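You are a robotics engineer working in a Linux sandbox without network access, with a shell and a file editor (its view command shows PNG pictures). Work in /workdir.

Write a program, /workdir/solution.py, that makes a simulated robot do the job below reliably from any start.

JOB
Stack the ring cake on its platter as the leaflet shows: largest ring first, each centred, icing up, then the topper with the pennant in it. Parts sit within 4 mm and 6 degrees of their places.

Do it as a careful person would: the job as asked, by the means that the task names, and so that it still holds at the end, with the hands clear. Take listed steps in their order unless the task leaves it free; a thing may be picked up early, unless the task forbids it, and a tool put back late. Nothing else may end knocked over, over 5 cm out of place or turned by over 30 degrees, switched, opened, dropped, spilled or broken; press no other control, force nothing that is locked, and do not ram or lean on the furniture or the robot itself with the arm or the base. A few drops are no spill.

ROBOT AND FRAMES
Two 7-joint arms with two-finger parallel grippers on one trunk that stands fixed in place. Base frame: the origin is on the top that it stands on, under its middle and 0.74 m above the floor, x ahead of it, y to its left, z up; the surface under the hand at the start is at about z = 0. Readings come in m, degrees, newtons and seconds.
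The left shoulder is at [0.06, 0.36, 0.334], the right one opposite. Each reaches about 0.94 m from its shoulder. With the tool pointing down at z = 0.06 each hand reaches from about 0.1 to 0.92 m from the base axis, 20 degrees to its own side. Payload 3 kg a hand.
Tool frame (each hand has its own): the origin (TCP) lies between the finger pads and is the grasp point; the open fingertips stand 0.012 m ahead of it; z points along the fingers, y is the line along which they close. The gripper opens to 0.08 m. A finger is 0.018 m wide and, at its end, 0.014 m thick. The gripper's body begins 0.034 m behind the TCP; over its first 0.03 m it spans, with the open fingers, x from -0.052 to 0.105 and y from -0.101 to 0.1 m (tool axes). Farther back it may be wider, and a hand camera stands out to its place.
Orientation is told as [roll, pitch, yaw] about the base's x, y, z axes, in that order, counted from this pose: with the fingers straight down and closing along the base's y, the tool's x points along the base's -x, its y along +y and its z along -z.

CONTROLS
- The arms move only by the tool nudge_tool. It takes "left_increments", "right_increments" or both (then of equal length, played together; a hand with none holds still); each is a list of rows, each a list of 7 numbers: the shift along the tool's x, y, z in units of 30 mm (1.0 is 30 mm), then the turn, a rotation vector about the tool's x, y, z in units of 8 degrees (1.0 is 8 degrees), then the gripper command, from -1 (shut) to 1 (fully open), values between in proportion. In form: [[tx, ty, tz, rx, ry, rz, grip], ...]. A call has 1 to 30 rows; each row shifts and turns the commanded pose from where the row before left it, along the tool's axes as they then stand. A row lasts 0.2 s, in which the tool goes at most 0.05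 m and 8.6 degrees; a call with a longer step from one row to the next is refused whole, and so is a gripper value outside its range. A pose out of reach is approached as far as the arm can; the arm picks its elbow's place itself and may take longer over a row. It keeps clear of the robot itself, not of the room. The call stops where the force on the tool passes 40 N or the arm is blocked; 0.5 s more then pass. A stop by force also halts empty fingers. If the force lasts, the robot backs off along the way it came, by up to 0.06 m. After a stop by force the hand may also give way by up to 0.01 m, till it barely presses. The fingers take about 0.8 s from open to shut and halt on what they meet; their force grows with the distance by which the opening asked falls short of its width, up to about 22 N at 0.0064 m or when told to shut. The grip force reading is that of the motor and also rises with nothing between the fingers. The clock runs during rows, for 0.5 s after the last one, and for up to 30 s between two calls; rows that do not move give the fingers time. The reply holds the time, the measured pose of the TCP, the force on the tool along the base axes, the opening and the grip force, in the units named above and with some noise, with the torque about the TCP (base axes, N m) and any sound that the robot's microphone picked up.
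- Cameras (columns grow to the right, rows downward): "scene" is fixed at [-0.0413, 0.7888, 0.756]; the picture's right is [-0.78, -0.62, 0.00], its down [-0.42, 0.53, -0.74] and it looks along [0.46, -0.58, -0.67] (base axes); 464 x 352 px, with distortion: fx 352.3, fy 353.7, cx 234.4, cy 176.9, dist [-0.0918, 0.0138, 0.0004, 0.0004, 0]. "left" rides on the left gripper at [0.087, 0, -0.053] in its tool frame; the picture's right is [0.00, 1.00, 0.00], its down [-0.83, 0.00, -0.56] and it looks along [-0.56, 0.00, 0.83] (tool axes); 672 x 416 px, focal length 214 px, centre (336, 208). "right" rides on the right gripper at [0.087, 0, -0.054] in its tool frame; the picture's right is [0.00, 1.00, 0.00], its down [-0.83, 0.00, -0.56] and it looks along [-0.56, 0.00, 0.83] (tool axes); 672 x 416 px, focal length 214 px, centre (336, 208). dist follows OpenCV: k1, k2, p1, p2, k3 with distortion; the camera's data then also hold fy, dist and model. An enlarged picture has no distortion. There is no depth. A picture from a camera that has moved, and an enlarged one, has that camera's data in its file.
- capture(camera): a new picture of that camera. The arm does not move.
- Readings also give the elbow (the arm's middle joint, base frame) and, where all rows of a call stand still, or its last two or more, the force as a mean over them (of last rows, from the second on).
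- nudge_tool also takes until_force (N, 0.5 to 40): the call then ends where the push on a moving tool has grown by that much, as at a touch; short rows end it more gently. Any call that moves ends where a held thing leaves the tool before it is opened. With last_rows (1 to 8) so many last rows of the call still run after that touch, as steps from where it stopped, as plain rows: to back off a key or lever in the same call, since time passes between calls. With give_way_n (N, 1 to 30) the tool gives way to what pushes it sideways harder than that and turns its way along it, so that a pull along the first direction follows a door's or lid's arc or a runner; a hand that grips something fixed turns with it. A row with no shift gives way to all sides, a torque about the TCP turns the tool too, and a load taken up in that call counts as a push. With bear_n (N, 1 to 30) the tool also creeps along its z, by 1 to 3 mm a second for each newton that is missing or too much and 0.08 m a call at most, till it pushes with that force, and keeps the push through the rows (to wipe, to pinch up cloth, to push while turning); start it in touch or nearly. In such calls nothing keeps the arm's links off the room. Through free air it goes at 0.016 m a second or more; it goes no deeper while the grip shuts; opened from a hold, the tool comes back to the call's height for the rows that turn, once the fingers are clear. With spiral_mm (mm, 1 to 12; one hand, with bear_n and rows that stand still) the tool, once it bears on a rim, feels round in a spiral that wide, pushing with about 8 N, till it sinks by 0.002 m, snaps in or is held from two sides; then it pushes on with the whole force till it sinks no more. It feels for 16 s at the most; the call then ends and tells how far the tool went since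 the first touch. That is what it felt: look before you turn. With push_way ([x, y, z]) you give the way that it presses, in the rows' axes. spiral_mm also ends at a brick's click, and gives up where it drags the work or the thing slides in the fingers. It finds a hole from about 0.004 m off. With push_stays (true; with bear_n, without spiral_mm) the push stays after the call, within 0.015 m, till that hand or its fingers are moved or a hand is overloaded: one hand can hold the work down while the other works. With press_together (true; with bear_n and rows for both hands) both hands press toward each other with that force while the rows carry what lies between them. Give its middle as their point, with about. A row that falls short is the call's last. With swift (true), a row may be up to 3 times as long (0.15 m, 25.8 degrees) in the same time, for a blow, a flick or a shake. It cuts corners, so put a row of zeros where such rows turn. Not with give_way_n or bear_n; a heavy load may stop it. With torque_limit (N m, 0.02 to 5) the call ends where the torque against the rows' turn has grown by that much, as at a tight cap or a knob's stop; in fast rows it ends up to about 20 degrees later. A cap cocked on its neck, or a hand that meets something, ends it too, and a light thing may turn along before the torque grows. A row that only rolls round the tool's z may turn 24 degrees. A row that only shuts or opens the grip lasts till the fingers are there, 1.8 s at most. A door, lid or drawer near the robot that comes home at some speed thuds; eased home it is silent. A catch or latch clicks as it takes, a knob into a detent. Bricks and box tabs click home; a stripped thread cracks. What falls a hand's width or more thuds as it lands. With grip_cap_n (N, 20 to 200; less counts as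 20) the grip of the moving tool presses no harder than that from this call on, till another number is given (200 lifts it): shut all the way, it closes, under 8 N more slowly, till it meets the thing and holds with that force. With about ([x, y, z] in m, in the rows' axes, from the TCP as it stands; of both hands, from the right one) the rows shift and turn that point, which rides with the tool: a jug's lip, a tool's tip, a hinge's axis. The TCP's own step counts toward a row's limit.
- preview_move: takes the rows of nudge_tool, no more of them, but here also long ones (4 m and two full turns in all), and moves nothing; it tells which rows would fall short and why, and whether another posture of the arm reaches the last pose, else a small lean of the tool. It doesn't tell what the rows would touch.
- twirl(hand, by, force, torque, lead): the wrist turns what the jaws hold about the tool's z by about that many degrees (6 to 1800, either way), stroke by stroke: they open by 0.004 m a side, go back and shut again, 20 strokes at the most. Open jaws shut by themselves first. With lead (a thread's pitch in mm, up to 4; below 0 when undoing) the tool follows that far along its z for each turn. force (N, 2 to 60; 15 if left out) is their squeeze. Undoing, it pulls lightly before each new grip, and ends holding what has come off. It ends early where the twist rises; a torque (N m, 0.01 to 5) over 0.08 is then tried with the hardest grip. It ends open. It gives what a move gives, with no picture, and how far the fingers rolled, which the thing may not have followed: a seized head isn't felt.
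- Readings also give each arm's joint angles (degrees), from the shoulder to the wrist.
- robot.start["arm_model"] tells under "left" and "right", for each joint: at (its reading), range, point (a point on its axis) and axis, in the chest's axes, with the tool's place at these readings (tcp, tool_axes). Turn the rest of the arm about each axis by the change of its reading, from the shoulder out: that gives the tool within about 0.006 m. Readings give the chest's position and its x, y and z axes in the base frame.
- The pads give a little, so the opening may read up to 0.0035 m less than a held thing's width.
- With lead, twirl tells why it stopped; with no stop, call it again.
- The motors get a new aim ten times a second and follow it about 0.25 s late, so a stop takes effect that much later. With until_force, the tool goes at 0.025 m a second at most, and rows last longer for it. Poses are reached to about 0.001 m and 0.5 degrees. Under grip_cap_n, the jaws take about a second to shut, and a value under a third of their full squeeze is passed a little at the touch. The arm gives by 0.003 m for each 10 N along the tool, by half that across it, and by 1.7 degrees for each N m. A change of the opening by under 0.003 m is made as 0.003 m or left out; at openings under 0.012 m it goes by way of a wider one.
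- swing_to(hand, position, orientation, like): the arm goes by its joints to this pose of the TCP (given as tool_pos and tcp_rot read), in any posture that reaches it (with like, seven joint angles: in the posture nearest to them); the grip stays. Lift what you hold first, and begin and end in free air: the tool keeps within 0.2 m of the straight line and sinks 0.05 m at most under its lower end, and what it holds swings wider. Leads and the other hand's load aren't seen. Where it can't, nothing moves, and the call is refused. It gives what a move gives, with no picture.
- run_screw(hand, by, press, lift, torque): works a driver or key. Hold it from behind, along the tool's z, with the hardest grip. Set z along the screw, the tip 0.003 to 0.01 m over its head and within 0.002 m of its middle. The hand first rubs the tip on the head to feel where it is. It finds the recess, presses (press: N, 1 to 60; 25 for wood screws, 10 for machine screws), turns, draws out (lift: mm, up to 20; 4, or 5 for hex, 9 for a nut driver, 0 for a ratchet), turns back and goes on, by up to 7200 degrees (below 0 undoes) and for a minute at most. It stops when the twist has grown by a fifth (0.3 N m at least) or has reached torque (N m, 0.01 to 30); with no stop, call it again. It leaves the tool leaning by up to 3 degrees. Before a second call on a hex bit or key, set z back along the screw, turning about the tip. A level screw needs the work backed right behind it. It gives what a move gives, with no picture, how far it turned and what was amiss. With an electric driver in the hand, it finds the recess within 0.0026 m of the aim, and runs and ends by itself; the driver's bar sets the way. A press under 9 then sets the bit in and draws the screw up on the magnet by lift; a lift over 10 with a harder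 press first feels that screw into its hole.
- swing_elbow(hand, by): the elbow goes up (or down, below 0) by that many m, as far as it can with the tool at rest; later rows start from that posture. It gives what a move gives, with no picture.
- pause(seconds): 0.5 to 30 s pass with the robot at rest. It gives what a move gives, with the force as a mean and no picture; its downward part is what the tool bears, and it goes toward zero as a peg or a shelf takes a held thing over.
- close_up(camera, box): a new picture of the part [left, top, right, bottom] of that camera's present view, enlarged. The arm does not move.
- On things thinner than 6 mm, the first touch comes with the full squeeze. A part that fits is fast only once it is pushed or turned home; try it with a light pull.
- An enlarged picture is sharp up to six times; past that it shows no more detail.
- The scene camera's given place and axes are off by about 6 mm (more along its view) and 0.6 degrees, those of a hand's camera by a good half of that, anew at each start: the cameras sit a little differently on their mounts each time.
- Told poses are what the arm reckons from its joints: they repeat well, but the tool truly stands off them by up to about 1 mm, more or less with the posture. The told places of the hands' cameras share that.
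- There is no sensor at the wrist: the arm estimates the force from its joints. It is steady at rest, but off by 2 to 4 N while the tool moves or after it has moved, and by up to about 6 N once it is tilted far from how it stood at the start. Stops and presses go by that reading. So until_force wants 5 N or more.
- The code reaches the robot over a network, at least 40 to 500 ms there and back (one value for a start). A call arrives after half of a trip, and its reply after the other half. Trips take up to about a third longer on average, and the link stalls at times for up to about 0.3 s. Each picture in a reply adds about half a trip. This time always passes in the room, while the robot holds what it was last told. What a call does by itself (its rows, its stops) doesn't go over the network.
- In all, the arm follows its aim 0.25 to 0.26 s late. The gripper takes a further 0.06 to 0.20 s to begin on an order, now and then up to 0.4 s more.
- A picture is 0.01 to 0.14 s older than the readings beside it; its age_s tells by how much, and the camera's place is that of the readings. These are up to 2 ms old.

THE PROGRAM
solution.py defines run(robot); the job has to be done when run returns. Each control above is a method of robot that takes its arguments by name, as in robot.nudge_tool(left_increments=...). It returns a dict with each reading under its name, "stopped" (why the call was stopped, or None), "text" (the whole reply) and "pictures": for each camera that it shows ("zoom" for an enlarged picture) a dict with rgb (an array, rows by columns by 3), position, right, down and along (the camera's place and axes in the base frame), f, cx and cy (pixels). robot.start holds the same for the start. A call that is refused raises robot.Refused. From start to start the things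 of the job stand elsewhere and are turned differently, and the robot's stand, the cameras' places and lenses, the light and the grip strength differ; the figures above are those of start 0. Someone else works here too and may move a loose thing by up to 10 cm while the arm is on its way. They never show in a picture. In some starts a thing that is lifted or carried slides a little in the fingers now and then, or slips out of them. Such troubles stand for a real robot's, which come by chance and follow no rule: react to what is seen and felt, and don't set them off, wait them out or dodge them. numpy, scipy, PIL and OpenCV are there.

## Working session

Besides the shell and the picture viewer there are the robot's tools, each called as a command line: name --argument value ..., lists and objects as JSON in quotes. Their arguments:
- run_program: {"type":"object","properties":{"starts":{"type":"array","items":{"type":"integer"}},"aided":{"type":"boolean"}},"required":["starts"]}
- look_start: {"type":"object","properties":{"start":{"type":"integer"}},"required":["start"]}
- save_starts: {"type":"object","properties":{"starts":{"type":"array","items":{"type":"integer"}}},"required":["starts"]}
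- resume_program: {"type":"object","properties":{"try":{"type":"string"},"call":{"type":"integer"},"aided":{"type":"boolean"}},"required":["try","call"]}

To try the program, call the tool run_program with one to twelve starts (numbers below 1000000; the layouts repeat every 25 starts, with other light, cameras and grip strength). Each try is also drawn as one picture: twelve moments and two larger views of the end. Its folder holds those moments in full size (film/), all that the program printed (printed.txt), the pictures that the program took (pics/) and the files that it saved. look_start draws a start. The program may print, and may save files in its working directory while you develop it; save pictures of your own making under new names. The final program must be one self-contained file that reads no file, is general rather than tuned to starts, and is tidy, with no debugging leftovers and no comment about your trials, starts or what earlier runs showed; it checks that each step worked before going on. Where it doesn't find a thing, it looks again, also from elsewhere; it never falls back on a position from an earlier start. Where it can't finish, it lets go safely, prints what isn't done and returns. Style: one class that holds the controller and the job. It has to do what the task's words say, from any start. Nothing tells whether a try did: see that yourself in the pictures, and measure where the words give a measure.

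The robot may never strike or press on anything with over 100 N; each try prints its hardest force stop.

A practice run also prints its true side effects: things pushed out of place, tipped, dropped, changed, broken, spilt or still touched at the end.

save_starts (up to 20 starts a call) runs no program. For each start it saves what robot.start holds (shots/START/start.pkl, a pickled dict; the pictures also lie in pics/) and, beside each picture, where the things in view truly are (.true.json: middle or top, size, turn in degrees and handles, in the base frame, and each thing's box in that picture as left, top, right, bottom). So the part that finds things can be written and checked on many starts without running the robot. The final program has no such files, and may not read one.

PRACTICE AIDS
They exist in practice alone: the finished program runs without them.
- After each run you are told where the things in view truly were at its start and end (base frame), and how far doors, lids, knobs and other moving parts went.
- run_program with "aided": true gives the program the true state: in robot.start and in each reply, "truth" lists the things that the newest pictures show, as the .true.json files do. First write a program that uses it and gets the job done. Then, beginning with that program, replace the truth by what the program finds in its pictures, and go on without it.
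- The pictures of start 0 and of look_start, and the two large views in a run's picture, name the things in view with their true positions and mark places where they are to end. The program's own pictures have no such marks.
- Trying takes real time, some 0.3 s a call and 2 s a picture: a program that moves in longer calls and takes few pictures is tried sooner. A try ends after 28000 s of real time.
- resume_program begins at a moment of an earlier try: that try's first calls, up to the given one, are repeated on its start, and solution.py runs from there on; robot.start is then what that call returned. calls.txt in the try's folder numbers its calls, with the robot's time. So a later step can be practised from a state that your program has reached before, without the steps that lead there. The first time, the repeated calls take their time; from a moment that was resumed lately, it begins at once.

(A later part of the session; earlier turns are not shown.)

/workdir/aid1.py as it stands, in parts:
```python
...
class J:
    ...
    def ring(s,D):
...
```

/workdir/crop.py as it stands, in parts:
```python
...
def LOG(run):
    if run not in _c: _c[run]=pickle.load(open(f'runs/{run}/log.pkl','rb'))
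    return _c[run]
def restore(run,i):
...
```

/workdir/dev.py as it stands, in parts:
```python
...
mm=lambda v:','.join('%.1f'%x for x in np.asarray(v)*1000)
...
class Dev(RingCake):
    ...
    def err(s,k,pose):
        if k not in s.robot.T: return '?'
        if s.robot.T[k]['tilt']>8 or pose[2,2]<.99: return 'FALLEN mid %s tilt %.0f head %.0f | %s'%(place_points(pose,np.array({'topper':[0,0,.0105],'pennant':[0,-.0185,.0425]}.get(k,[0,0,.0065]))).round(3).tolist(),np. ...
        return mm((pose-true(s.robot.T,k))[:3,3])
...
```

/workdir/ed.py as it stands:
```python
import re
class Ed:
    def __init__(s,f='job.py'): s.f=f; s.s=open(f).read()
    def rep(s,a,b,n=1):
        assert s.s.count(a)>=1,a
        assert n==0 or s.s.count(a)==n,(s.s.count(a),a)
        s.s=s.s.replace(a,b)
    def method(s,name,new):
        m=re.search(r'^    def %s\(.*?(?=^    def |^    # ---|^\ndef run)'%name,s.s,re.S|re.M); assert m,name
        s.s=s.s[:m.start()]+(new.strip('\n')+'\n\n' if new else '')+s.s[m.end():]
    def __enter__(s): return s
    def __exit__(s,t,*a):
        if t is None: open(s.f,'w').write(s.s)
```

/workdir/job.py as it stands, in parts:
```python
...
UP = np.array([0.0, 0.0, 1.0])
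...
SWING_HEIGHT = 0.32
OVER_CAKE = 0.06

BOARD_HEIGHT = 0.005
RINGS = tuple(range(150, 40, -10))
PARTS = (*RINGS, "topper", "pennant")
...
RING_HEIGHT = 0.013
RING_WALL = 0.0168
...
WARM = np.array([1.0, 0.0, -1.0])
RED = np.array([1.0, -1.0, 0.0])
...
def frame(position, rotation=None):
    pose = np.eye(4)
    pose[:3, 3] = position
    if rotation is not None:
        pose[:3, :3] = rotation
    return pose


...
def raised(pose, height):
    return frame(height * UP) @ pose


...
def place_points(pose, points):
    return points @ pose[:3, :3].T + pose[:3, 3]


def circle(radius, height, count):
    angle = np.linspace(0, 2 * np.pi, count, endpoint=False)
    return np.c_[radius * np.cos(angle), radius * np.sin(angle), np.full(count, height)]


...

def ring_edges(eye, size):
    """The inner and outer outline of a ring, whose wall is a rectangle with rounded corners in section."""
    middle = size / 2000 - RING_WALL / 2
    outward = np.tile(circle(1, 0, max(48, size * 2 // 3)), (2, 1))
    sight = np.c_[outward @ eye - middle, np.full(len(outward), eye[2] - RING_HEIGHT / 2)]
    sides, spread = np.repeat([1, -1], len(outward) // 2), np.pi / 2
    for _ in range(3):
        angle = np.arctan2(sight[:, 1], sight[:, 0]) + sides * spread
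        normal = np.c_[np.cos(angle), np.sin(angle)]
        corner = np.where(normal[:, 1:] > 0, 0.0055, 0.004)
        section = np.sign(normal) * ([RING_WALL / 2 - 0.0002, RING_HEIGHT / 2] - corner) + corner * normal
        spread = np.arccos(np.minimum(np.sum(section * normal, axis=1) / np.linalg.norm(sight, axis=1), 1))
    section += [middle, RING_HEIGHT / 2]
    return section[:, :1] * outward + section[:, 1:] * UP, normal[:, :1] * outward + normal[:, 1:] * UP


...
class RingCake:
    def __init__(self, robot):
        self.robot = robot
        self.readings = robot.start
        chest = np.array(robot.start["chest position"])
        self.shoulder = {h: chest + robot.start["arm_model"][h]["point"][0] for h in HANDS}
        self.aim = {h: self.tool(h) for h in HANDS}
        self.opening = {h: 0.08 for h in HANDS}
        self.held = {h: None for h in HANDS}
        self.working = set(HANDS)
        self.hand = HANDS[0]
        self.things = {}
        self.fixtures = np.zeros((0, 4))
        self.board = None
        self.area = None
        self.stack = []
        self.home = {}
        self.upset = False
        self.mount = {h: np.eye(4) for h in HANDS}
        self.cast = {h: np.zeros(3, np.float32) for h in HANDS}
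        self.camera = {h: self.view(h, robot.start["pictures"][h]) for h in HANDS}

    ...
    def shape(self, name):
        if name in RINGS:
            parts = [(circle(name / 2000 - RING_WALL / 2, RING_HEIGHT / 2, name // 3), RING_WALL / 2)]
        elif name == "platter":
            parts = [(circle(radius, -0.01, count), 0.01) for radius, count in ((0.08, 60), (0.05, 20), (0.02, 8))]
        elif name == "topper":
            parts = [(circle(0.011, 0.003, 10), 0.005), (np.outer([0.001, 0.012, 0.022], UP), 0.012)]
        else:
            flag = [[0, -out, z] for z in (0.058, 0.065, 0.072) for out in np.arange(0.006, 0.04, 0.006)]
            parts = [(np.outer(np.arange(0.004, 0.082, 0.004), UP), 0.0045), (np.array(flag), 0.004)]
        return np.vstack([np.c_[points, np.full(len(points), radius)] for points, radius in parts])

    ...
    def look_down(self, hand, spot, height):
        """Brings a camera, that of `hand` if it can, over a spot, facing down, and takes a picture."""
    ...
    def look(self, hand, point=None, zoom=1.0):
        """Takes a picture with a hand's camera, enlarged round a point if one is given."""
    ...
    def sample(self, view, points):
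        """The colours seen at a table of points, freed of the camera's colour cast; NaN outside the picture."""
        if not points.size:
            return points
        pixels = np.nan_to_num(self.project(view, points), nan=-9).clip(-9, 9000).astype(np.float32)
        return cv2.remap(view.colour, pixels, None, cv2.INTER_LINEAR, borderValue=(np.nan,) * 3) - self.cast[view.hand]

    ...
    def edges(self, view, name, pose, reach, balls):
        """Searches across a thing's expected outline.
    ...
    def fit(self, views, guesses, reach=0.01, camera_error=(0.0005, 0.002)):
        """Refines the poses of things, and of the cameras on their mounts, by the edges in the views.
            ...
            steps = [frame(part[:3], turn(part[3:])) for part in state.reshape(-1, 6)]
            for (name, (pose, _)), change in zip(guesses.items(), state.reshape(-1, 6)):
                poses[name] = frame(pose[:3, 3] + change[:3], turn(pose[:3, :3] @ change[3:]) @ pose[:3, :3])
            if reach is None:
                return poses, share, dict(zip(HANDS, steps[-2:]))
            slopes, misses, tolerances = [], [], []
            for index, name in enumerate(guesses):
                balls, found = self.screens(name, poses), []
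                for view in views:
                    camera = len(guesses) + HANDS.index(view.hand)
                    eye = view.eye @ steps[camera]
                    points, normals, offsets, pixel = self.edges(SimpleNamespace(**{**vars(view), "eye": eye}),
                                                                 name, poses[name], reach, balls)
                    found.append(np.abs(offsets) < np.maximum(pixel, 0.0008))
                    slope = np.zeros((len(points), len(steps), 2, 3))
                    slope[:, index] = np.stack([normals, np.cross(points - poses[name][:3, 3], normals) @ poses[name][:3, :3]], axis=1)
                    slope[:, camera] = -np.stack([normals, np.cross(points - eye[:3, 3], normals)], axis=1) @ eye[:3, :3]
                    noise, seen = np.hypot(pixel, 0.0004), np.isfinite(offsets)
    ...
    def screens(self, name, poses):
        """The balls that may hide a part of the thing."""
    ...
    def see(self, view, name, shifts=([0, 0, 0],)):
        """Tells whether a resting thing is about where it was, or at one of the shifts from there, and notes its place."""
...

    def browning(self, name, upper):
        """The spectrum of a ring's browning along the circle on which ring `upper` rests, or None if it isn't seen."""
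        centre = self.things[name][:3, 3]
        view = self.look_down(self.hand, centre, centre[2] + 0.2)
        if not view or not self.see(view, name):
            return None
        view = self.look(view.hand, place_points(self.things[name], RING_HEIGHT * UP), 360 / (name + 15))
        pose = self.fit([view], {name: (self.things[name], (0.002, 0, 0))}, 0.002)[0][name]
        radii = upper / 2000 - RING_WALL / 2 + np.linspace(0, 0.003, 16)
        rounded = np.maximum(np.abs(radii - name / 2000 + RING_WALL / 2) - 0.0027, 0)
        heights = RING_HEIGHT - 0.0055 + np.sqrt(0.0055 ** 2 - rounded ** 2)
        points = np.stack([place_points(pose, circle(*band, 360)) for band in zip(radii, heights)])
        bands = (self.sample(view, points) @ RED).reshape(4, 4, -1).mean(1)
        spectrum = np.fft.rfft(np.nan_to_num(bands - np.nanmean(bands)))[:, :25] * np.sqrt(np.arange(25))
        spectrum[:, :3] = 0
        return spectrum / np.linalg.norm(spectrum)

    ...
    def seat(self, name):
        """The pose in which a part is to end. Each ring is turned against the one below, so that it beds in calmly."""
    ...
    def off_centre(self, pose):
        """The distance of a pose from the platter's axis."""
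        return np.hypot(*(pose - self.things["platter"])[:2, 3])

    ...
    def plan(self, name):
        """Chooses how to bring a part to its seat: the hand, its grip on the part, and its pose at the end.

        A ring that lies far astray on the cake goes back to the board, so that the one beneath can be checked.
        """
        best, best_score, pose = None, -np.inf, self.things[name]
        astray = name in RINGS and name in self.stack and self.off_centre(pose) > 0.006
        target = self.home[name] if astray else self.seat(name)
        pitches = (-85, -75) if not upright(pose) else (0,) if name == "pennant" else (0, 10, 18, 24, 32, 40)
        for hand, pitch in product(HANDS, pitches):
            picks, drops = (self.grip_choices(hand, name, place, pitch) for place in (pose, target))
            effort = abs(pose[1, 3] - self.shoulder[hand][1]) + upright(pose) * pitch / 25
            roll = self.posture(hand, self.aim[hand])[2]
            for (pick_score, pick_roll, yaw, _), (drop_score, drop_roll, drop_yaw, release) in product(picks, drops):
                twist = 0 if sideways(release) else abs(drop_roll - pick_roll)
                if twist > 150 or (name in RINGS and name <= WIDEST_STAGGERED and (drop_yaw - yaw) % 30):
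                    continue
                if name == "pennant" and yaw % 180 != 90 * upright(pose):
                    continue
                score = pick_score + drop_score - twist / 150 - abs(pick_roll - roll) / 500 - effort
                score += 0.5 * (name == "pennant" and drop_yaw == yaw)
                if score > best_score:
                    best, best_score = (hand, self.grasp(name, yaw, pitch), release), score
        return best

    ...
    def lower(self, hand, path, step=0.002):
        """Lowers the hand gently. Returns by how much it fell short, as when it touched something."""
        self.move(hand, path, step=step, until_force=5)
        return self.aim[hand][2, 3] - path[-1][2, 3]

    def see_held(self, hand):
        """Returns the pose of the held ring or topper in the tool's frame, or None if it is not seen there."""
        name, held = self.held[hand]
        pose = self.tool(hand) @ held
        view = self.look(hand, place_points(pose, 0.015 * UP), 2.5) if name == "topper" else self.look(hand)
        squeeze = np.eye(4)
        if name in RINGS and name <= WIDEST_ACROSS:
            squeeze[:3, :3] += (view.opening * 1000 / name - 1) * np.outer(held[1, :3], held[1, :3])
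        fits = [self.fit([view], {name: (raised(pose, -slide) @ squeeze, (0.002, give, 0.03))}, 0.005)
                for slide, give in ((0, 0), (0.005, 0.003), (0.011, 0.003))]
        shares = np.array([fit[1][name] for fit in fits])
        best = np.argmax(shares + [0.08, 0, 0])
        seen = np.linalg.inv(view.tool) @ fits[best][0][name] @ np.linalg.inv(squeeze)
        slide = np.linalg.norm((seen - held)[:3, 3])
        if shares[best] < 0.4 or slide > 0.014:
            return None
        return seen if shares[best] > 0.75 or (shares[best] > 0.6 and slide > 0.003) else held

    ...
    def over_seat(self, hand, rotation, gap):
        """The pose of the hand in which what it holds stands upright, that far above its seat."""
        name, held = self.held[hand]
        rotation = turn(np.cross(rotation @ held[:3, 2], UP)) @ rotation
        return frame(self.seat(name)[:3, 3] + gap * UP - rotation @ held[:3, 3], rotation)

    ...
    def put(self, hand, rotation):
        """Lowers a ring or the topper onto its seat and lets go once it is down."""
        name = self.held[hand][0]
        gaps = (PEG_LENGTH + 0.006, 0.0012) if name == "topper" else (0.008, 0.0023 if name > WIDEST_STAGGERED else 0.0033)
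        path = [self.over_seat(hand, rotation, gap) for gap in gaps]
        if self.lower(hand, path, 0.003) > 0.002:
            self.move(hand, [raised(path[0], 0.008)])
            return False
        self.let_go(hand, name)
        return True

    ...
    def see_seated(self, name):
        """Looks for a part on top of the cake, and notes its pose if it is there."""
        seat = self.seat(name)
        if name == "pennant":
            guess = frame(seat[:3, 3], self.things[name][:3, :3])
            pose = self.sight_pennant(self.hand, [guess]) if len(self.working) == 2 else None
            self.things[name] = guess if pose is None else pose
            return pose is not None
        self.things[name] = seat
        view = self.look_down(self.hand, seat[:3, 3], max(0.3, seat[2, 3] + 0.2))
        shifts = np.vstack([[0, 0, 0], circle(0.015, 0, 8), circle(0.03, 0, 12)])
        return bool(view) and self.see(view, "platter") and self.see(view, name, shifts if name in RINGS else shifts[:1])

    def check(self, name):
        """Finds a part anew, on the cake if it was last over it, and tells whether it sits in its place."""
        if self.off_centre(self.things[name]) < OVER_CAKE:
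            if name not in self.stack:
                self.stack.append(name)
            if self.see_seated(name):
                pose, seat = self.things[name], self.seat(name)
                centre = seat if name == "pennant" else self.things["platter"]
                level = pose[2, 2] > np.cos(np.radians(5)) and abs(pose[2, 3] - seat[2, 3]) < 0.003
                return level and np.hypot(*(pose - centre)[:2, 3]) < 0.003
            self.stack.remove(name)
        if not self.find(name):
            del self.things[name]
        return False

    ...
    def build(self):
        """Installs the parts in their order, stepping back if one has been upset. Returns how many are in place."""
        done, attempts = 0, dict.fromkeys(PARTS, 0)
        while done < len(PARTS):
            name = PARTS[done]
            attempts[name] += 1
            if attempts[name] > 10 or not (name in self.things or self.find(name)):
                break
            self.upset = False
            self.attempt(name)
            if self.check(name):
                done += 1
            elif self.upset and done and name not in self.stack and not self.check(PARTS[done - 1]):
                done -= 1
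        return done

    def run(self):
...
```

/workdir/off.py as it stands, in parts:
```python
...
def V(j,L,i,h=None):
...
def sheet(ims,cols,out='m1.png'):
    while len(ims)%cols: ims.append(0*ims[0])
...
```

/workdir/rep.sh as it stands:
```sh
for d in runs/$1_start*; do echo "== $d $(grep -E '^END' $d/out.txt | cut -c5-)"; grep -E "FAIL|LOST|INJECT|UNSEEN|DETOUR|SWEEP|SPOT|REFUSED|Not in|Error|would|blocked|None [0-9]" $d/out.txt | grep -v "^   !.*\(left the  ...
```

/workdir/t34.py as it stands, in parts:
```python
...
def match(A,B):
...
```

```bash
cd /workdir; bash rep.sh 047; grep -h -E "TURN|check (50|60|70)" runs/047*/out.txt; grep -c "" runs/047*/out.txt; grep -h "^PLAN" runs/047_start52/out.txt
```

```text
== runs/047_start26 150:1,0 140:1,0 130:0,0 120:0,1 110:1,-1 100:0,1 90:0,2 80:1,1 70:1,-1 60:1,-1 50:1,1 topper:1,1 pennant:0,-1/3 527.2
== runs/047_start32 150:0,2 140:0,1 130:1,-1 120:-1,0 110:1,-1 100:0,2 90:1,1 80:1,1 70:1,-1 60:1,-2 50:0,2 topper:1,2 pennant:1,1 554.7
   SPOT 140 True 1.00 -1.3,0.5,-0.4 65
   check 140 FAIL 144.8,-275.5,-33.0 true 145.0,-275.0,-19.6 0 109.3
   see 50 0.00 53.0,-42.3,-0.4 FAIL
   SPOT 50 True 1.00 -1.0,0.2,-0.4 299
   check 50 FAIL 84.8,-411.1,-150.0 true 86.0,-412.0,-19.6 0 441.8
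== runs/047_start40 150:1,1 140:0,1 130:0,-1 120:0,1 110:1,-1 100:-1,2 90:0,2 80:1,2 70:0,-1 60:0,-3 50:-1,3 topper:0,3 pennant:-1,0/3 487.1
== runs/047_start52 150:-1,0 140:0,1 130:1,0 120:-1,1 110:0,-1 100:-1,1 90:0,1 80:0,1 70:1,-1 60:1,-1 50:0,2 topper:-1,1 pennant:0,-1/3 642.0
   held 60 0.86 UNSEEN [0.33, 0.548, 0.012] tilt 0 yaw -90.0 0.0546 0.1
   LOST 60 [0.3319, 0.5491, 0.0906] 446.7
   SPOT 60 True 1.00 0.5,-0.2,-0.4 264
   check 60 FAIL 29.8,298.3,-137.0 true 30.0,298.0,-19.6 0 451.2
   TURN 70 0.89/0.37 mirror 0.49 rel 73 true 73.0 err 0
   check 70  1.1,-0.8,0.0 true 1.0,-1.0,104.4 0 362.8
   TURN 60 0.86/0.47 mirror 0.69 rel -59 true -60.0 err 1
   check 60  0.9,-0.8,0.0 true 1.0,-1.0,117.4 0 402.9
   TURN 50 0.87/0.35 mirror 0.62 rel 45 true 46.0 err -1
   check 50  1.1,0.6,0.0 true 1.0,1.0,130.4 0 452.8
   TURN 70 0.93/0.34 mirror 0.46 rel -96 true -97.0 err 1
   check 70  1.2,-0.7,0.0 true 1.0,-1.0,104.4 0 374.5
   TURN 60 0.89/0.50 mirror 0.74 rel -272 true 87.0 err 1
   check 60  0.7,-1.5,0.0 true 1.0,-2.0,117.4 0 412.0
   TURN 50 0.87/0.37 mirror 0.61 rel -284 true 77.0 err -1
   check 50 FAIL 84.8,-411.1,-150.0 true 86.0,-412.0,-19.6 0 441.8
   TURN 50 0.91/0.36 mirror 0.62 rel -276 true 85.0 err -1
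   check 50  0.3,1.7,0.0 true 0.0,2.0,130.4 0 481.2
   TURN 70 0.91/0.39 mirror 0.54 rel -14 true -15.0 err 1
   check 70  0.7,-1.0,0.0 true 1.0,-1.0,104.4 0 338.1
   TURN 60 0.86/0.43 mirror 0.71 rel -299 true 60.0 err 1
   check 60  0.6,-2.5,0.0 true 0.0,-3.0,117.4 0 373.2
   TURN 50 0.93/0.37 mirror 0.70 rel -312 true 48.0 err 0
   check 50  -0.5,2.4,0.0 true -1.0,3.0,130.4 0 418.1
   TURN 70 0.94/0.38 mirror 0.53 rel -278 true 82.0 err -0
   check 70  0.8,-0.6,0.0 true 1.0,-1.0,104.4 0 408.7
   TURN 60 0.86/0.48 mirror 0.75 rel -89 true -90.0 err 1
   check 60 FAIL 29.8,298.3,-137.0 true 30.0,298.0,-19.6 0 451.2
   check 70  0.8,-0.5,0.0 true 1.0,-1.0,104.4 0 457.6
   TURN 60 0.88/0.48 mirror 0.73 rel -89 true -90.0 err 1
   check 60  0.8,-0.6,0.0 true 1.0,-1.0,117.4 0 501.7
   TURN 50 0.92/0.39 mirror 0.66 rel -314 true 46.0 err 0
   check 50  0.0,1.6,0.0 true 0.0,2.0,130.4 0 556.4
runs/047_start26/out.txt:131
runs/047_start32/out.txt:147
runs/047_start40/out.txt:130
runs/047_start52/out.txt:149
PLAN 150 ('right', ([0.421, -0.195, 0.019], -30, 0), ([0.292, 0.231, 0.038], 70, 0)) 59.5 30
PLAN 140 ('right', ([0.44, -0.031, 0.019], 50, 0), ([0.297, 0.243, 0.052], 75, 0)) 101.0 51
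PLAN 130 ('left', ([0.453, 0.495, 0.021], 10, 18), ([0.302, 0.248, 0.067], -30, 18)) 134.1 71
PLAN 120 ('right', ([0.285, 0.055, 0.019], 100, 0), ([0.301, 0.25, 0.078], 105, 0)) 173.3 93
PLAN 110 ('left', ([0.314, 0.435, 0.021], 0, 24), ([0.302, 0.248, 0.093], -40, 24)) 212.8 115
PLAN 100 ('right', ([0.295, -0.09, 0.019], 90, 0), ([0.3, 0.249, 0.104], 105, 0)) 249.1 137
PLAN 90 ('right', ([0.291, -0.223, 0.021], 60, 18), ([0.3, 0.252, 0.119], 70, 18)) 288.9 159
PLAN 80 ('right', ([0.47, 0.12, 0.019], 30, 0), ([0.299, 0.25, 0.13], 45, 0)) 323.8 179
PLAN 70 ('left', ([0.45, 0.344, 0.021], -23, 18), ([0.302, 0.248, 0.145], -30, 18)) 369.6 209
PLAN 60 ('left', ([0.333, 0.549, 0.021], 31, 18), ([0.303, 0.249, 0.158], -15, 18)) 420.1 242
PLAN 60 ('left', ([0.332, 0.549, 0.021], 31, 18), ([0.303, 0.249, 0.158], -15, 18)) 469.0 278
PLAN 50 ('right', ([0.441, -0.205, 0.02], 41, 10), ([0.301, 0.251, 0.17], 70, 10)) 513.1 309
PLAN topper ('right', ([0.485, 0.275, 0.038], 30, 0), ([0.299, 0.251, 0.188], 40, 0)) 556.4 332
PLAN pennant ('right', ([0.485, 0.208, 0.075], 90, 0), ([0.299, 0.251, 0.244], 90, 0)) 588.3 353
```

```bash
cd /workdir; grep -n -A14 "^PLAN 60" runs/047_start52/out.txt | cut -c1-200; sed -n 258,266p runs/047_start52/calls.txt | cut -c1-300; grep -A12 "^PLAN 60" runs/047_start40/out.txt | cut -c1-200;  grep -A14 "^PLAN 50" runs/047_start40/out.txt | cut -c1-200
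```

```text
90:PLAN 60 ('left', ([0.333, 0.549, 0.021], 31, 18), ([0.303, 0.249, 0.158], -15, 18)) 420.1 242
91-   see 60 1.00 -0.0,-0.2,-0.4 
92-   see 60 1.00 0.1,-0.1,-0.4 
93-   ! 434.6 nudge_tool stopped in row 2 (left hand): the held thing left the tool; the commanded pose is now the measured one None 
94-   grip 0.055 0.056 2.9 z 0.0206 
95-   ! 437.5 nudge_tool stopped in row 2 (left hand): the held thing left the tool; the commanded pose is now the measured one None 
96-   held 60 0.86 UNSEEN [0.33, 0.548, 0.012] tilt 0 yaw -90.0 0.0546 0.1
97-   LOST 60 [0.3319, 0.5491, 0.0906] 446.7
98-   SPOT 60 True 1.00 0.5,-0.2,-0.4 264
99-   check 60 FAIL 29.8,298.3,-137.0 true 30.0,298.0,-19.6 0 451.2
100-   see platter 0.95 0.5,-0.5,0.0 
101-   see 70 1.00 0.4,-0.0,-0.4 
102-   check 70  0.8,-0.5,0.0 true 1.0,-1.0,104.4 0 457.6
103-   see 70 1.00 0.5,-0.0,-0.4 
104-   see 60 1.00 0.2,-0.1,-0.4 
--
106:PLAN 60 ('left', ([0.332, 0.549, 0.021], 31, 18), ([0.303, 0.249, 0.158], -15, 18)) 469.0 278
107-   see 60 1.00 0.1,-0.3,-0.4 
108-   see 60 1.00 -0.1,-0.4,-0.4 
109-   ! 483.6 nudge_tool stopped in row 2 (left hand): the held thing left the tool; the commanded pose is now the measured one None 
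110-   grip 0.055 0.0549 1.4 z 0.0209 
111-   held 60 0.91 d 0.1,0.1,-0.0 err -0.6,0.1,0.3 tilt 0.8/0 0.0549 0.8
112-   see platter 0.97 1.0,-0.4,0.0 
113-   see platter 0.94 0.7,-0.5,0.0 
114-   see 60 0.98 0.5,-0.1,-0.4 
115-   check 60  0.8,-0.6,0.0 true 1.0,-1.0,117.4 0 501.7
116-   see 60 1.00 0.2,0.0,-0.4 
117-   see 50 1.00 0.0,-0.6,-0.4 
118-   TURN 50 0.92/0.39 mirror 0.66 rel -314 true 46.0 err 0
119-PLAN 50 ('right', ([0.441, -0.205, 0.02], 41, 10), ([0.301, 0.251, 0.17], 70, 10)) 513.1 309
120-   see 50 0.97 -0.3,-0.4,-0.4 
258 443.3 s capture
259 445.1 s nudge_tool
260 446.7 s nudge_tool
261 448.6 s nudge_tool
262 449.9 s swing_to
263 451.2 s nudge_tool
264 451.5 s capture
265 453.4 s nudge_tool
266 456.2 s swing_to
PLAN 60 ('left', ([0.333, 0.525, 0.021], 11, 18), ([0.301, 0.197, 0.158], -65, 18)) 347.2 243
   see 60 0.95 -0.5,-0.0,-0.4 
   see 60 0.95 -0.4,0.2,-0.4 
   grip 0.055 0.0555 1.8 z 0.0201 
   held 60 0.90 d -1.2,-0.1,-0.0 err -1.7,-0.3,0.2 tilt 0.3/0 0.0555 1.7
   see platter 0.99 0.2,-0.9,0.0 
   see platter 0.99 -0.0,-0.6,0.0 
   see 60 1.00 0.6,-0.1,-0.4 
   check 60  0.6,-2.5,0.0 true 0.0,-3.0,117.4 0 373.2
   see 60 1.00 0.5,-0.1,-0.4 
   see 50 1.00 -0.3,-0.8,-0.4 
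   TURN 50 0.93/0.37 mirror 0.70 rel -312 true 48.0 err 0
PLAN 50 ('right', ([0.441, -0.255, 0.02], 43, 10), ([0.3, 0.201, 0.17], 100, 10)) 383.0 274
PLAN 50 ('right', ([0.441, -0.255, 0.02], 43, 10), ([0.3, 0.201, 0.17], 100, 10)) 383.0 274
   see 50 0.99 -0.7,0.5,-0.4 
   see 50 0.97 -0.8,0.2,-0.4 
   grip 0.045 0.0452 1.7 z 0.0197 
   held 50 0.95 d -1.3,0.0,0.0 err -1.9,-0.6,0.8 tilt 0.6/0 0.0452 1.7
   see platter 0.99 -1.0,1.3,0.0 
   see platter 0.94 -0.7,1.0,0.0 
   see 50 1.00 -0.2,0.4,-0.4 
   check 50  -0.5,2.4,0.0 true -1.0,3.0,130.4 0 418.1
PLAN topper ('right', ([0.485, 0.225, 0.038], 30, 0), ([0.299, 0.202, 0.188], 40, 0)) 418.1 297
   see topper 0.89 -0.9,0.8,-0.0 
   see topper 0.82 -0.7,0.9,-0.0 
   grip 0.017 0.0225 22.9 z 0.0381 
   held topper 0.81 d -1.5,0.1,-0.0 err -0.1,0.9,0.6 tilt 3.8/3 0.0225 24.0
   held topper 0.81 d 0.1,0.2,-0.0 err -1.0,0.6,2.3 tilt 0.6/1 0.0225 23.7
```

```bash
cd /workdir; cat > t36.py <<'EOF'
import glob,re,sys,numpy as np
from collections import defaultdict
D=defaultdict(list); 
def rot(v,a): a=np.radians(a); c,s=np.cos(a),np.sin(a); return np.array([c*v[0]+s*v[1],-s*v[0]+c*v[1]])
for f in sorted(sum([glob.glob('runs/%s*/out.txt'%r) for r in sys.argv[1:]],[])):
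    cur=None
    for l in open(f):
        m=re.match(r"PLAN (\w+) \('(\w+)', \(\[.*?\], (-?\d+), (\d+)\), \(\[.*?\], (-?\d+), (\d+)\)",l)
        if m: cur=dict(k=m[1],h=m[2],y0=int(m[3]),p=int(m[4]),y1=int(m[5]),f=f[5:-8]); continue
        if not cur: continue
        m=re.match(r"   held (\w+) [\d.]+ d (\S+) err (\S+) tilt",l)
        if m and 'FALLEN' not in l and 'd' not in cur: cur['d']=np.array(eval(m[2])); cur['e']=np.array(eval(m[3]))
        m=re.match(r"   see platter [\d.]+ (\S+)",l)
        if m and 'pl' not in cur: cur['pl']=np.array(eval(m[1]))
        m=re.match(r"   check (\w+)  (\S+) true (\S+)",l)
        if m and m[1]==cur['k'] and 'd' in cur and 'pl' in cur:
            cur['seen']=np.array(eval(m[2])); cur['t']=np.array(eval(m[3])); D[cur['k'],cur['h']].append(cur); cur=None
np.set_printoptions(precision=1,suppress=True,linewidth=200)
for k in [str(x) for x in range(150,40,-10)]+['topper']:
  for h in('left','right'):
    C=D.get((k,h))
    if not C: continue
    g=lambda fn:np.array([fn(c) for c in C]); ms=lambda a:'%s±%s'%(a.mean(0),a.std(0))
    print(k,h[0],len(C),'| d',ms(g(lambda c:rot(c['d'],c['y0']))),'| e',ms(g(lambda c:np.r_[rot(c['e'],c['y0']),c['e'][2]])),'| pl',ms(g(lambda c:rot(c['pl'],c['y1']))),'| end(hand)',ms(g(lambda c:rot(c['t'],c['y1']))),'seen',ms(g(lambda c:rot(c['seen'],c['y1']))))
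EOF
python t36.py 039 043 047
```

```text
150 r 18 | d [-0.1 -0.1]±[0.2 0.5] | e [-0.4 -0.1  0.2]±[0.7 0.7 0.3] | pl [0.4 0. ]±[0.8 0.9] | end(hand) [ 0.4 -0.1]±[0.8 0.7] seen [ 0.4 -0.1]±[0.8 0.7]
140 r 18 | d [-0.1 -0.2]±[0.2 0.7] | e [-0.3 -0.2  0.1]±[0.8 0.9 0.4] | pl [0.6 0. ]±[0.7 1. ] | end(hand) [0.5 0.2]±[0.5 0.6] seen [0.4 0.1]±[0.4 0.5]
130 l 18 | d [0.1 0.1]±[0.2 0.3] | e [-0.1  0.4  0.2]±[0.6 0.6 0.3] | pl [0.7 0.1]±[0.3 0.4] | end(hand) [ 0.6 -0.2]±[0.6 0.4] seen [ 0.5 -0.2]±[0.5 0.3]
120 r 18 | d [ 0.  -0.1]±[0.2 0.6] | e [-0.3 -0.   0.1]±[0.7 0.9 0.3] | pl [0.7 0.1]±[0.8 0.9] | end(hand) [1.  0.3]±[0.3 0.5] seen [0.9 0.3]±[0.3 0.4]
110 l 18 | d [-0.1  0. ]±[0.2 0.4] | e [-0.2  0.2  0.1]±[0.5 0.5 0.3] | pl [0.7 0.1]±[0.4 0.3] | end(hand) [ 1.  -0.4]±[0.4 0.4] seen [ 1.  -0.1]±[0.4 0.2]
100 r 18 | d [-0.2 -0. ]±[0.2 0.7] | e [-0.6 -0.   0.1]±[0.8 0.7 0.4] | pl [0.7 0.1]±[0.9 1. ] | end(hand) [ 1.2 -0. ]±[0.6 0.7] seen [0.9 0. ]±[0.5 0.4]
90 r 18 | d [-0.1 -0.1]±[0.3 0.7] | e [-0.5 -0.1  0. ]±[0.8 0.8 0.3] | pl [0.5 0.1]±[0.8 0.9] | end(hand) [1.1 0.2]±[1.  0.6] seen [0.9 0.1]±[0.9 0.5]
80 r 18 | d [-0.2 -0.1]±[0.2 0.7] | e [-0.9 -0.2  0. ]±[0.8 0.9 0.4] | pl [0.5 0.2]±[0.7 0.9] | end(hand) [1.2 0.3]±[0.4 0.4] seen [1.1 0.1]±[0.5 0.3]
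70 l 17 | d [-0.2  0.1]±[0.2 0.3] | e [-0.5  0.1  0.2]±[0.4 0.5 0.5] | pl [ 0.7 -0. ]±[0.4 0.4] | end(hand) [ 1.  -0.2]±[0.8 0.8] seen [0.9 0. ]±[0.6 0.6]
60 l 16 | d [-0.3  0.1]±[0.4 0.2] | e [-0.7  0.2 -0. ]±[0.6 0.4 0.4] | pl [0.8 0. ]±[0.4 0.3] | end(hand) [ 1.4 -0.4]±[0.7 0.5] seen [ 1.2 -0.1]±[0.7 0.4]
50 r 15 | d [-0.2  0. ]±[0.3 0.3] | e [-1.  -0.   0.3]±[0.6 0.4 0.3] | pl [0.6 0.1]±[0.8 0.9] | end(hand) [1.7 0.2]±[0.9 0.8] seen [1.3 0.1]±[0.8 0.6]
topper r 16 | d [0.1 0.1]±[0.5 0.6] | e [-0.1  0.  -0.2]±[1.  0.8 0.6] | pl [0.6 0.3]±[0.9 0.9] | end(hand) [1.1 0.7]±[0.7 0.5] seen [0.5 0.3]±[0.3 0.3]
```

```bash
cd /workdir; cat >> t36.py <<'EOF'
for grp in (['150','140','130','120','110','100','90','80'],['70','60','50'],['topper']):
    C=[c for (k,h),v in D.items() if k in grp for c in v]
    d=np.array([rot(c['d'],c['y0']) for c in C]); t=np.array([rot(c['t'],c['y1']) for c in C]); 
    for a in (0,1): print(grp[0],'xy'[a],'slope of end error on d %.2f'%np.polyfit(d[:,a],t[:,a],1)[0],'corr %.2f'%np.corrcoef(d[:,a],t[:,a])[0,1], 'd range',d[:,a].min().round(1),d[:,a].max().round(1))
for k in ('90','70','60','50'):
  for (kk,h),v in D.items():
    if kk==k:
      for c in v:
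        t=rot(c['t'],c['y1'])
        if np.hypot(t[0]-1,t[1])>1.3: print(k,c['f'],c['p'],'d',rot(c['d'],c['y0']),c['d'][2],'e',rot(c['e'],c['y0']),'pl',rot(c['pl'],c['y1']),'end',t,'seen',rot(c['seen'],c['y1']))
EOF
python t36.py 039 043 047 | tail -n +13
```

```text
150 x slope of end error on d -0.74 corr -0.27 d range -0.7 0.6
150 y slope of end error on d -0.23 corr -0.24 d range -1.7 1.1
70 x slope of end error on d -0.90 corr -0.34 d range -1.2 0.2
70 y slope of end error on d -0.85 corr -0.31 d range -0.6 0.9
topper x slope of end error on d 0.11 corr 0.07 d range -1.2 0.7
topper y slope of end error on d 0.26 corr 0.27 d range -1.3 1.0
90 039_start16 24 d [-0.5  0.3] -0.0 e [0.6 0.1] pl [1.9 0.5] end [ 3.1 -0.5] seen [ 2.8 -0.1]
90 039_start24 18 d [ 0.6 -1. ] 0.0 e [-1.3 -0.6] pl [-0.4 -0.8] end [-0.3  0.9] seen [-0.7  0.4]
90 043_start28 32 d [-0.7  0.4] -0.0 e [-1.5  0.7] pl [-0.3  0.9] end [3.  0.5] seen [2.4 0. ]
90 043_start31 18 d [-0.1 -1.7] 0.0 e [-0.6 -1.2] pl [ 0.2 -1.5] end [-0.3  0.9] seen [-0.5  0.8]
90 043_start44 18 d [ 0.  -0.7] -0.0 e [-1.4 -0.4] pl [-0.6  0.1] end [0.6 1.3] seen [0.6 0.7]
90 043_start59 24 d [ 0.1 -1.1] 0.0 e [-1.1 -1.6] pl [-1.  -0.1] end [-0.2  1. ] seen [-0.1  0.9]
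70 039_start17 18 d [-0.4  0.5] 0.0 e [-0.7  0.2] pl [-0.  -0.8] end [ 2.1 -2.4] seen [ 1.8 -1.7]
70 039_start27 18 d [-0.2 -0.2] -0.0 e [-1.  -0.2] pl [-0.2 -0.6] end [-1.5  1.3] seen [-1.   1.5]
60 047_start32 18 d [0. 0.] 0.0 e [-0.1  0.1] pl [ 1.3 -0.7] end [ 2.  -1.1] seen [ 1.4 -0.8]
60 047_start40 18 d [-1.2  0.1] -0.0 e [-1.7  0. ] pl [ 0.9 -0.2] end [ 2.7 -1.3] seen [ 2.5 -0.5]
50 039_start16 0 d [0. 0.] 0.0 e [-0.5  0.5] pl [1.5 1. ] end [2.7 0.7] seen [2.1 0.7]
50 039_start26 0 d [0. 0.] 0.0 e [-0.7  0.1] pl [ 1.8 -0.6] end [2.8 0.2] seen [ 2.4 -0.1]
50 043_start40 0 d [0. 0.] 0.0 e [-1.   0.1] pl [1.9 0.6] end [3.1 0.5] seen [2.8 0.3]
50 043_start52 0 d [0. 0.] 0.0 e [-1.2 -0. ] pl [0.5 0.8] end [2.1 0.6] seen [1.7 0.7]
50 047_start32 0 d [0. 0.] 0.0 e [-0.8  0.5] pl [0.4 1.5] end [1.3 1.5] seen [1.3 1.1]
50 047_start40 10 d [-1.   0.9] 0.0 e [-1.8  0.9] pl [1.5 0.8] end [3.1 0.5] seen [2.5 0.1]
```

```bash
cd /workdir; cat off.py; cat > t37.py <<'EOF'
from crop import *
ims=[]
for run in ('047_start26','047_start32','047_start40','047_start52'):
    L=LOG(run)
    for i,e in enumerate(L):
        if e['m']=='close_up' and e['tag'].startswith('browning') and e['state']['stack']:
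            k=e['state']['stack'][-1]; p=e['pictures']['zoom']
            if np.hypot(*(np.array(p['position'])[:2]-e['state']['things']['platter'][:2,3]))>.03: continue
            L,j,v=restore(run,i); v0=V(j,L,i-1); out=[]
            for up in (0,.013):
                g=raised(j.things[k],up); P,sh,_=j.fit([v],{k:(g,(.002,.01,0))},.003); P0,sh0,_=j.fit([v0],{k:(g,(.002,.01,0))},.003)
                out.append('%.1f %.2f (plain %.1f)'%((P[k][2,3]-j.things[k][2,3])*1000,sh[k],(P0[k][2,3]-j.things[k][2,3])*1000))
            print(run,i,k,out); ims.append(cv2.resize(p['rgb'][:,128:544,::-1],(330,330)))
sheet(ims[:6],3)
EOF
python t37.py
```

```text
"""offline harness"""
import pickle,time,sys,numpy as np,cv2
from job import *
from types import SimpleNamespace
def load(run):
    L=pickle.load(open(f'runs/{run}/log.pkl','rb')); k=int(run.split('start')[1])
    st=pickle.load(open(f'shots/{k%25}/start.pkl','rb'))
    j=RingCake(SimpleNamespace(start=st)); j.area=1.0; return L,j
def hand_of(L,i):
    while not any(h in (L[i]['pictures'] or {}) for h in HANDS): i-=1
    return [h for h in HANDS if h in L[i]['pictures']][0]
def V(j,L,i,h=None):
    e=L[i]; h=h or e.get('hand') or hand_of(L,i); j.readings=e['last']; return j.view(h,list(e['pictures'].values())[0])
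def true(e,k):
    t=e['T'][k]; c=np.array(t['centre'],float); f,tp=t['foot_top_z']
    if k in RINGS: c[2]-=.0066
    elif k=='platter': c[2]=tp
    elif k=='topper': c[2]=tp-.031
    else: c+=[0,.0185,0]; c[2]=f
    return frame(c)
def draw(j,v,poses,reach=.002,k=1):
    im=cv2.resize((np.exp(v.colour)-8).clip(0,255).astype(np.uint8)[...,::-1],None,fx=k,fy=k,interpolation=cv2.INTER_CUBIC)
    for n,p in poses.items():
        P,N,o,px=j.edges(v,n,p,reach,j.screens(n,poses))
        for u,oo,w in zip(j.project(v,P),o,j.project(v,P+np.nan_to_num(o)[:,None]*N)):
            u=(u+.5)*k; w=(w+.5)*k
            cv2.circle(im,(int(u[0]),int(u[1])),0 if k==1 else 1,(0,255,0) if abs(oo)<.0008 else (0,0,255),-1)
    return im
def sheet(ims,cols,out='m1.png'):
    while len(ims)%cols: ims.append(0*ims[0])
    cv2.imwrite(out,np.vstack([np.hstack(ims[i:i+cols]) for i in range(0,len(ims),cols)]))
047_start26 206 80 ['2.5 1.00 (plain 2.9)', '2.6 1.00 (plain 3.1)']
047_start26 239 70 ['2.6 1.00 (plain 0.3)', '2.7 1.00 (plain 0.7)']
047_start26 272 60 ['4.3 1.00 (plain 0.9)', '4.4 1.00 (plain 1.4)']
047_start32 218 80 ['1.9 1.00 (plain 0.9)', '1.9 1.00 (plain 1.1)']
047_start32 251 70 ['3.5 1.00 (plain 3.7)', '3.6 1.00 (plain 4.0)']
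047_start32 282 60 ['5.3 1.00 (plain 5.9)', '5.5 1.00 (plain 6.6)']
047_start32 304 60 ['5.0 1.00 (plain 3.3)', '5.2 1.00 (plain 3.9)']
047_start40 205 80 ['1.6 1.00 (plain -0.2)', '1.7 1.00 (plain 0.0)']
047_start40 238 70 ['3.3 1.00 (plain 4.1)', '3.4 1.00 (plain 4.6)']
047_start40 269 60 ['5.3 1.00 (plain 5.9)', '5.4 1.00 (plain 6.5)']
047_start52 204 80 ['1.7 1.00 (plain -0.1)', '1.7 1.00 (plain 0.1)']
047_start52 237 70 ['4.0 1.00 (plain 3.8)', '4.1 1.00 (plain 4.1)']
047_start52 273 70 ['3.8 1.00 (plain 3.8)', '3.9 1.00 (plain 4.2)']
047_start52 304 60 ['5.1 1.00 (plain 5.9)', '5.2 1.00 (plain 6.4)']
```

View /workdir/m1.png

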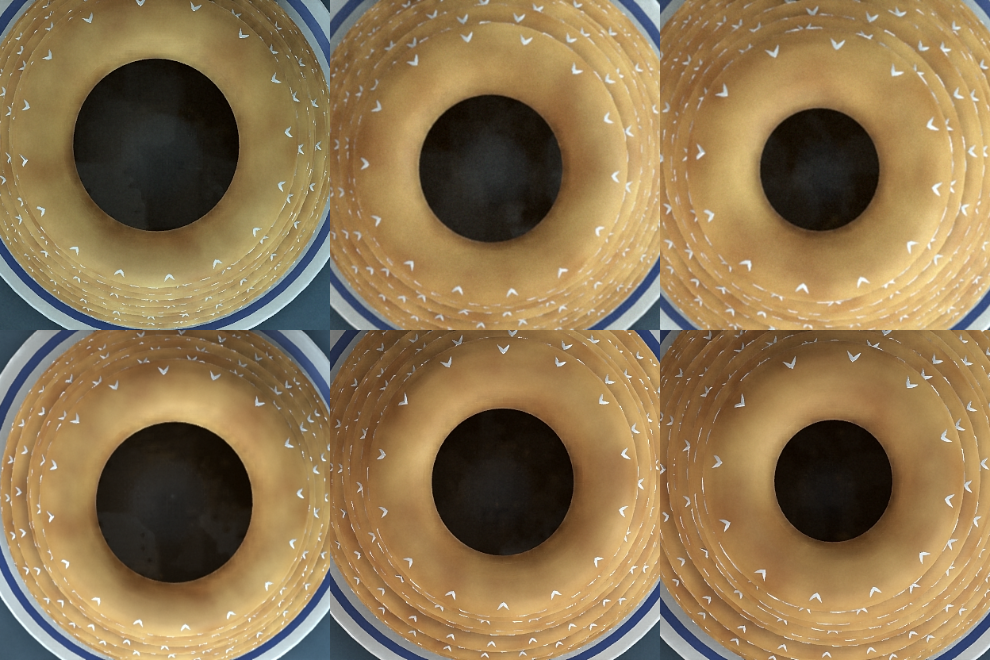

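```bash
cd /workdir; cat > t38.py <<'EOF'
from crop import *
for run in ('047_start26','047_start32','047_start40','047_start52'):
    L=LOG(run)
    for i,e in enumerate(L):
        if e['m']=='close_up' and e['tag'].startswith('browning') and e['state']['stack']:
            p=e['pictures']['zoom']; st=e['state']; k=int(e['tag'].split()[1])-10
            L,j,v=restore(run,i); k=min([n for n in RINGS if n in j.things and (n not in j.stack or n==j.stack[-1])],key=lambda n:(round(np.hypot(*(j.things[n][:2,3]-p['position'][:2])),2),n))
            P,sh,_=j.fit([v],{k:(j.things[k],(.002,0,0))},.003); pts,N,o,px=j.edges(v,k,P[k],.002,j.screens(k,P)); r=np.hypot(*(pts-P[k][:3,3])[:,:2].T); inner=r<k/2000-RING_WALL/2
            mid=k/2000-RING_WALL/2; W=np.stack([j.sample(v,place_points(P[k],circle(mid+d,.0115,720))[None])[0]@WARM for d in np.arange(.003,.0066,.0005)])
            print(run[-2:],k,'stack' if k in j.stack else 'board','inner %.2f outer %.2f'%(np.nanmedian(o[inner])*1000,np.nanmedian(o[~inner])*1000 if (~inner).any() else 0),'warm med %.2f'%np.median(W),'white share',(W<.6*np.median(W)).mean(1).round(2))
EOF
python t38.py
```

```text
26 80 stack inner -0.31 outer 0.00 warm med nan white share [0. 0. 0. 0. 0. 0. 0. 0.]
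26 70 board inner -0.38 outer 0.17 warm med 0.83 white share [0.   0.   0.05 0.13 0.14 0.07 0.   0.  ]
26 70 stack inner -0.26 outer 0.00 warm med 0.80 white share [0.   0.   0.1  0.16 0.19 0.09 0.   0.  ]
26 60 board inner -0.35 outer 0.13 warm med 0.81 white share [0.   0.   0.1  0.16 0.17 0.1  0.   0.  ]
26 60 stack inner -0.31 outer 0.00 warm med 0.81 white share [0.   0.   0.09 0.16 0.18 0.1  0.   0.  ]
26 50 board inner -0.45 outer 0.24 warm med 0.85 white share [0.   0.   0.09 0.15 0.17 0.1  0.   0.  ]
32 80 stack inner -0.22 outer 0.00 warm med 0.81 white share [0.   0.   0.09 0.16 0.17 0.08 0.   0.  ]
32 70 board inner -0.30 outer 0.11 warm med 0.83 white share [0.   0.   0.09 0.15 0.16 0.08 0.   0.  ]
32 70 stack inner -0.31 outer 0.00 warm med 0.83 white share [0.   0.   0.08 0.14 0.14 0.06 0.   0.  ]
32 60 board inner -0.30 outer -0.00 warm med 0.84 white share [0.   0.01 0.09 0.15 0.13 0.05 0.   0.  ]
32 60 stack inner -0.37 outer 0.00 warm med 0.83 white share [0.   0.   0.09 0.15 0.13 0.07 0.   0.  ]
32 50 board inner -0.44 outer 0.14 warm med 0.88 white share [0.   0.   0.08 0.14 0.11 0.04 0.   0.  ]
32 60 stack inner -0.35 outer 0.00 warm med 0.81 white share [0.   0.   0.09 0.15 0.16 0.08 0.   0.  ]
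32 50 board inner -0.43 outer 0.19 warm med 0.85 white share [0.   0.   0.09 0.14 0.14 0.08 0.   0.  ]
40 80 stack inner -0.19 outer 0.00 warm med 0.80 white share [0.   0.   0.09 0.15 0.19 0.11 0.   0.  ]
40 70 board inner -0.33 outer 0.16 warm med 0.87 white share [0.   0.   0.09 0.15 0.17 0.1  0.   0.  ]
40 70 stack inner -0.31 outer 0.00 warm med 0.86 white share [0.   0.   0.07 0.14 0.13 0.05 0.   0.  ]
40 60 board inner -0.39 outer 0.05 warm med 0.86 white share [0.   0.   0.07 0.14 0.13 0.06 0.   0.  ]
40 60 stack inner -0.37 outer 0.00 warm med 0.86 white share [0.   0.   0.07 0.13 0.13 0.06 0.   0.  ]
40 50 board inner -0.48 outer 0.21 warm med 0.84 white share [0.   0.   0.07 0.13 0.13 0.06 0.   0.  ]
52 80 stack inner -0.20 outer 0.00 warm med 0.81 white share [0.   0.   0.09 0.15 0.19 0.13 0.01 0.  ]
52 70 board inner -0.35 outer 0.20 warm med 0.85 white share [0.   0.   0.09 0.15 0.18 0.11 0.   0.  ]
52 70 stack inner -0.39 outer 0.00 warm med 0.84 white share [0.   0.   0.06 0.13 0.14 0.08 0.   0.  ]
52 60 board inner -0.44 outer 0.16 warm med 0.86 white share [0.   0.   0.07 0.14 0.14 0.07 0.   0.  ]
52 70 stack inner -0.38 outer 0.00 warm med 0.84 white share [0.   0.   0.06 0.13 0.15 0.08 0.   0.  ]
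52 60 board inner -0.39 outer 0.05 warm med 0.86 white share [0.   0.   0.09 0.15 0.12 0.05 0.   0.  ]
52 60 stack inner -0.32 outer 0.00 warm med 0.86 white share [0.   0.   0.08 0.14 0.12 0.06 0.   0.  ]
52 50 board inner -0.46 outer 0.21 warm med 0.85 white share [0.   0.   0.07 0.13 0.12 0.06 0.   0.  ]
```

```bash
cd /workdir; cat > e.py <<'EOF'
from ed import Ed
with Ed() as e:
    e.rep('''    middle = size / 2000 - RING_WALL / 2
    outward =''','''    middle = mid_radius(size) + 0.00025
    outward =''')
    e.rep('([RING_WALL / 2 - 0.0002, RING_HEIGHT / 2] - corner)','([RING_WALL / 2 - 0.00025, RING_HEIGHT / 2] - corner)')
    e.rep('name / 2000 - RING_WALL / 2','mid_radius(name)',0)
    e.rep('''def ring_edges(''','''def mid_radius(size):
    """The radius of the middle of a ring's wall; `size` is the ring's diameter in mm."""
    return size / 2000 - RING_WALL / 2


def ring_edges(''')
    e.rep('''        for view in views:
            view.eye = view.eye @ self.mount[view.hand]''','''        for view in (*views, *self.camera.values()):
            view.eye = view.eye @ self.mount[view.hand]''')
    e.method('browning','''
    def enlarge(self, view, name):
        """Takes an enlarged picture of the ring below the camera. Returns it, and the ring's pose as its size tells it."""
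        pose = self.things[name]
        view = self.look(view.hand, place_points(pose, RING_HEIGHT * UP), 1750 * (view.eye - pose)[2, 3] / (name + 15))
        return view, self.fit([view], {name: (pose, (0.002, 0.01, 0))}, 0.003)[0][name]

    def shows_icing(self, view, name, pose):
        """Tells whether the white marks of icing are seen on the outer slope of a ring."""
        warmth = self.sample(view, place_points(pose, circle(mid_radius(name) + 0.0048, 0.0115, 720))[None]) @ WARM
        return np.mean(warmth < 0.7 * np.nanmedian(warmth)) > 0.02

    def browning(self, name, upper):
        """The spectrum of a ring's browning along the circle on which ring `upper` rests, or None if it isn't seen."""
        centre = self.things[name][:3, 3]
        view = self.look_down(self.hand, centre, centre[2] + 0.2)
        if not view or not self.see(view, name):
            return None
        view, pose = self.enlarge(view, name)
        radii = mid_radius(upper) + np.linspace(0, 0.003, 16)
        rounded = np.maximum(np.abs(radii - mid_radius(name)) - 0.0027, 0)
        heights = RING_HEIGHT - 0.0055 + np.sqrt(0.0055 ** 2 - rounded ** 2)
        points = np.stack([place_points(pose, circle(*band, 360)) for band in zip(radii, heights)])
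        bands = (self.sample(view, points) @ RED).reshape(4, 4, -1).mean(1)
        spectrum = np.fft.rfft(np.nan_to_num(bands - np.nanmean(bands)))[:, :25] * np.sqrt(np.arange(25))
        spectrum[:, :3] = 0
        return spectrum / np.linalg.norm(spectrum)
''')
    e.rep('''        return seen if shares[best] > 0.75''','''        if name in RINGS and slide < 0.002:
            seen[:3, 3] = held[:3, 3]
        return seen if shares[best] > 0.75''')
    e.rep('''        path = [self.over_seat(hand, rotation, gap) for gap in gaps]
        if self.lower(hand, path, 0.003)''','''        path = [frame(SIGHT_BIAS * rotation[:, 0] * [1, 1, 0]) @ self.over_seat(hand, rotation, gap) for gap in gaps]
        if self.lower(hand, path, 0.003)''')
    e.rep('''OVER_CAKE = 0.06
''','''OVER_CAKE = 0.06
SIGHT_BIAS = 0.0008  # seen at a slant, the seat seems this much farther from the camera than it is
''')
    e.rep('''        return bool(view) and self.see(view, "platter") and self.see(view, name, shifts if name in RINGS else shifts[:1])
''','''        if not (view and self.see(view, "platter") and self.see(view, name, shifts if name in RINGS else shifts[:1])):
            return False
        if name in RINGS and self.off_centre(self.things[name]) < 0.006:
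            view, pose = self.enlarge(view, name)
            self.things[name] = frame([*pose[:2, 3], seat[2, 3]], seat[:3, :3])
            if pose[2, 3] < seat[2, 3] - RING_HEIGHT / 2:  # the ring beneath is gone
                self.things[name][2, 3] -= RING_HEIGHT
            self.icing_up = self.shows_icing(view, name, pose)
        return True
''')
    e.rep('''                pose, seat = self.things[name], self.seat(name)
                centre = seat if name == "pennant" else self.things["platter"]
                level = pose[2, 2] > np.cos(np.radians(5)) and abs(pose[2, 3] - seat[2, 3]) < 0.003
                return level and np.hypot(*(pose - centre)[:2, 3]) < 0.003
''','''                pose, beneath = self.things[name], self.things[("platter", *PARTS)[PARTS.index(name)]]
                level = pose[2, 2] > np.cos(np.radians(5)) and abs((pose - self.seat(name))[2, 3]) < 0.003
                centred = name == "pennant" or self.off_centre(pose) < 0.003
                return level and centred and np.hypot(*(pose - beneath)[:2, 3]) < 0.0033
''')
    e.rep('''        astray = name in RINGS and name in self.stack and self.off_centre(pose) > 0.006
''','''        astray = name in RINGS and name in self.stack and np.linalg.norm((pose - self.seat(name))[:3, 3]) > 0.006
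''')
    e.rep('''        self.upset = False
        self.mount''','''        self.upset = False
        self.icing_up = True
        self.mount''')
    e.rep('''            if self.check(name):
                done += 1
''','''            if self.check(name):
                if not self.icing_up:
                    print(f"The ring of {name} mm has fallen icing down, and the hands cannot turn it over.")
                    break
                done += 1
''')
with Ed('dev.py') as e:
    e.rep('''    def browning(s''','''    def enlarge(s,view,name):
        v,p=super().enlarge(view,name); w=s.sample(v,place_points(p,circle(mid_radius(name)+.0048,.0115,720))[None])@WARM; print('   ZOOM',name,'%.2f'%s.share[name],s.err(name,p),'icing %.2f'%np.mean(w<.7*np.nanmedian(w))); return v,p
    def browning(s''')
EOF
python e.py; grep -n "upper / 2000\|/ 2000" job.py
```

```text
150:    return size / 2000 - RING_WALL / 2
789:        hole = name / 2000 - RING_WALL
```

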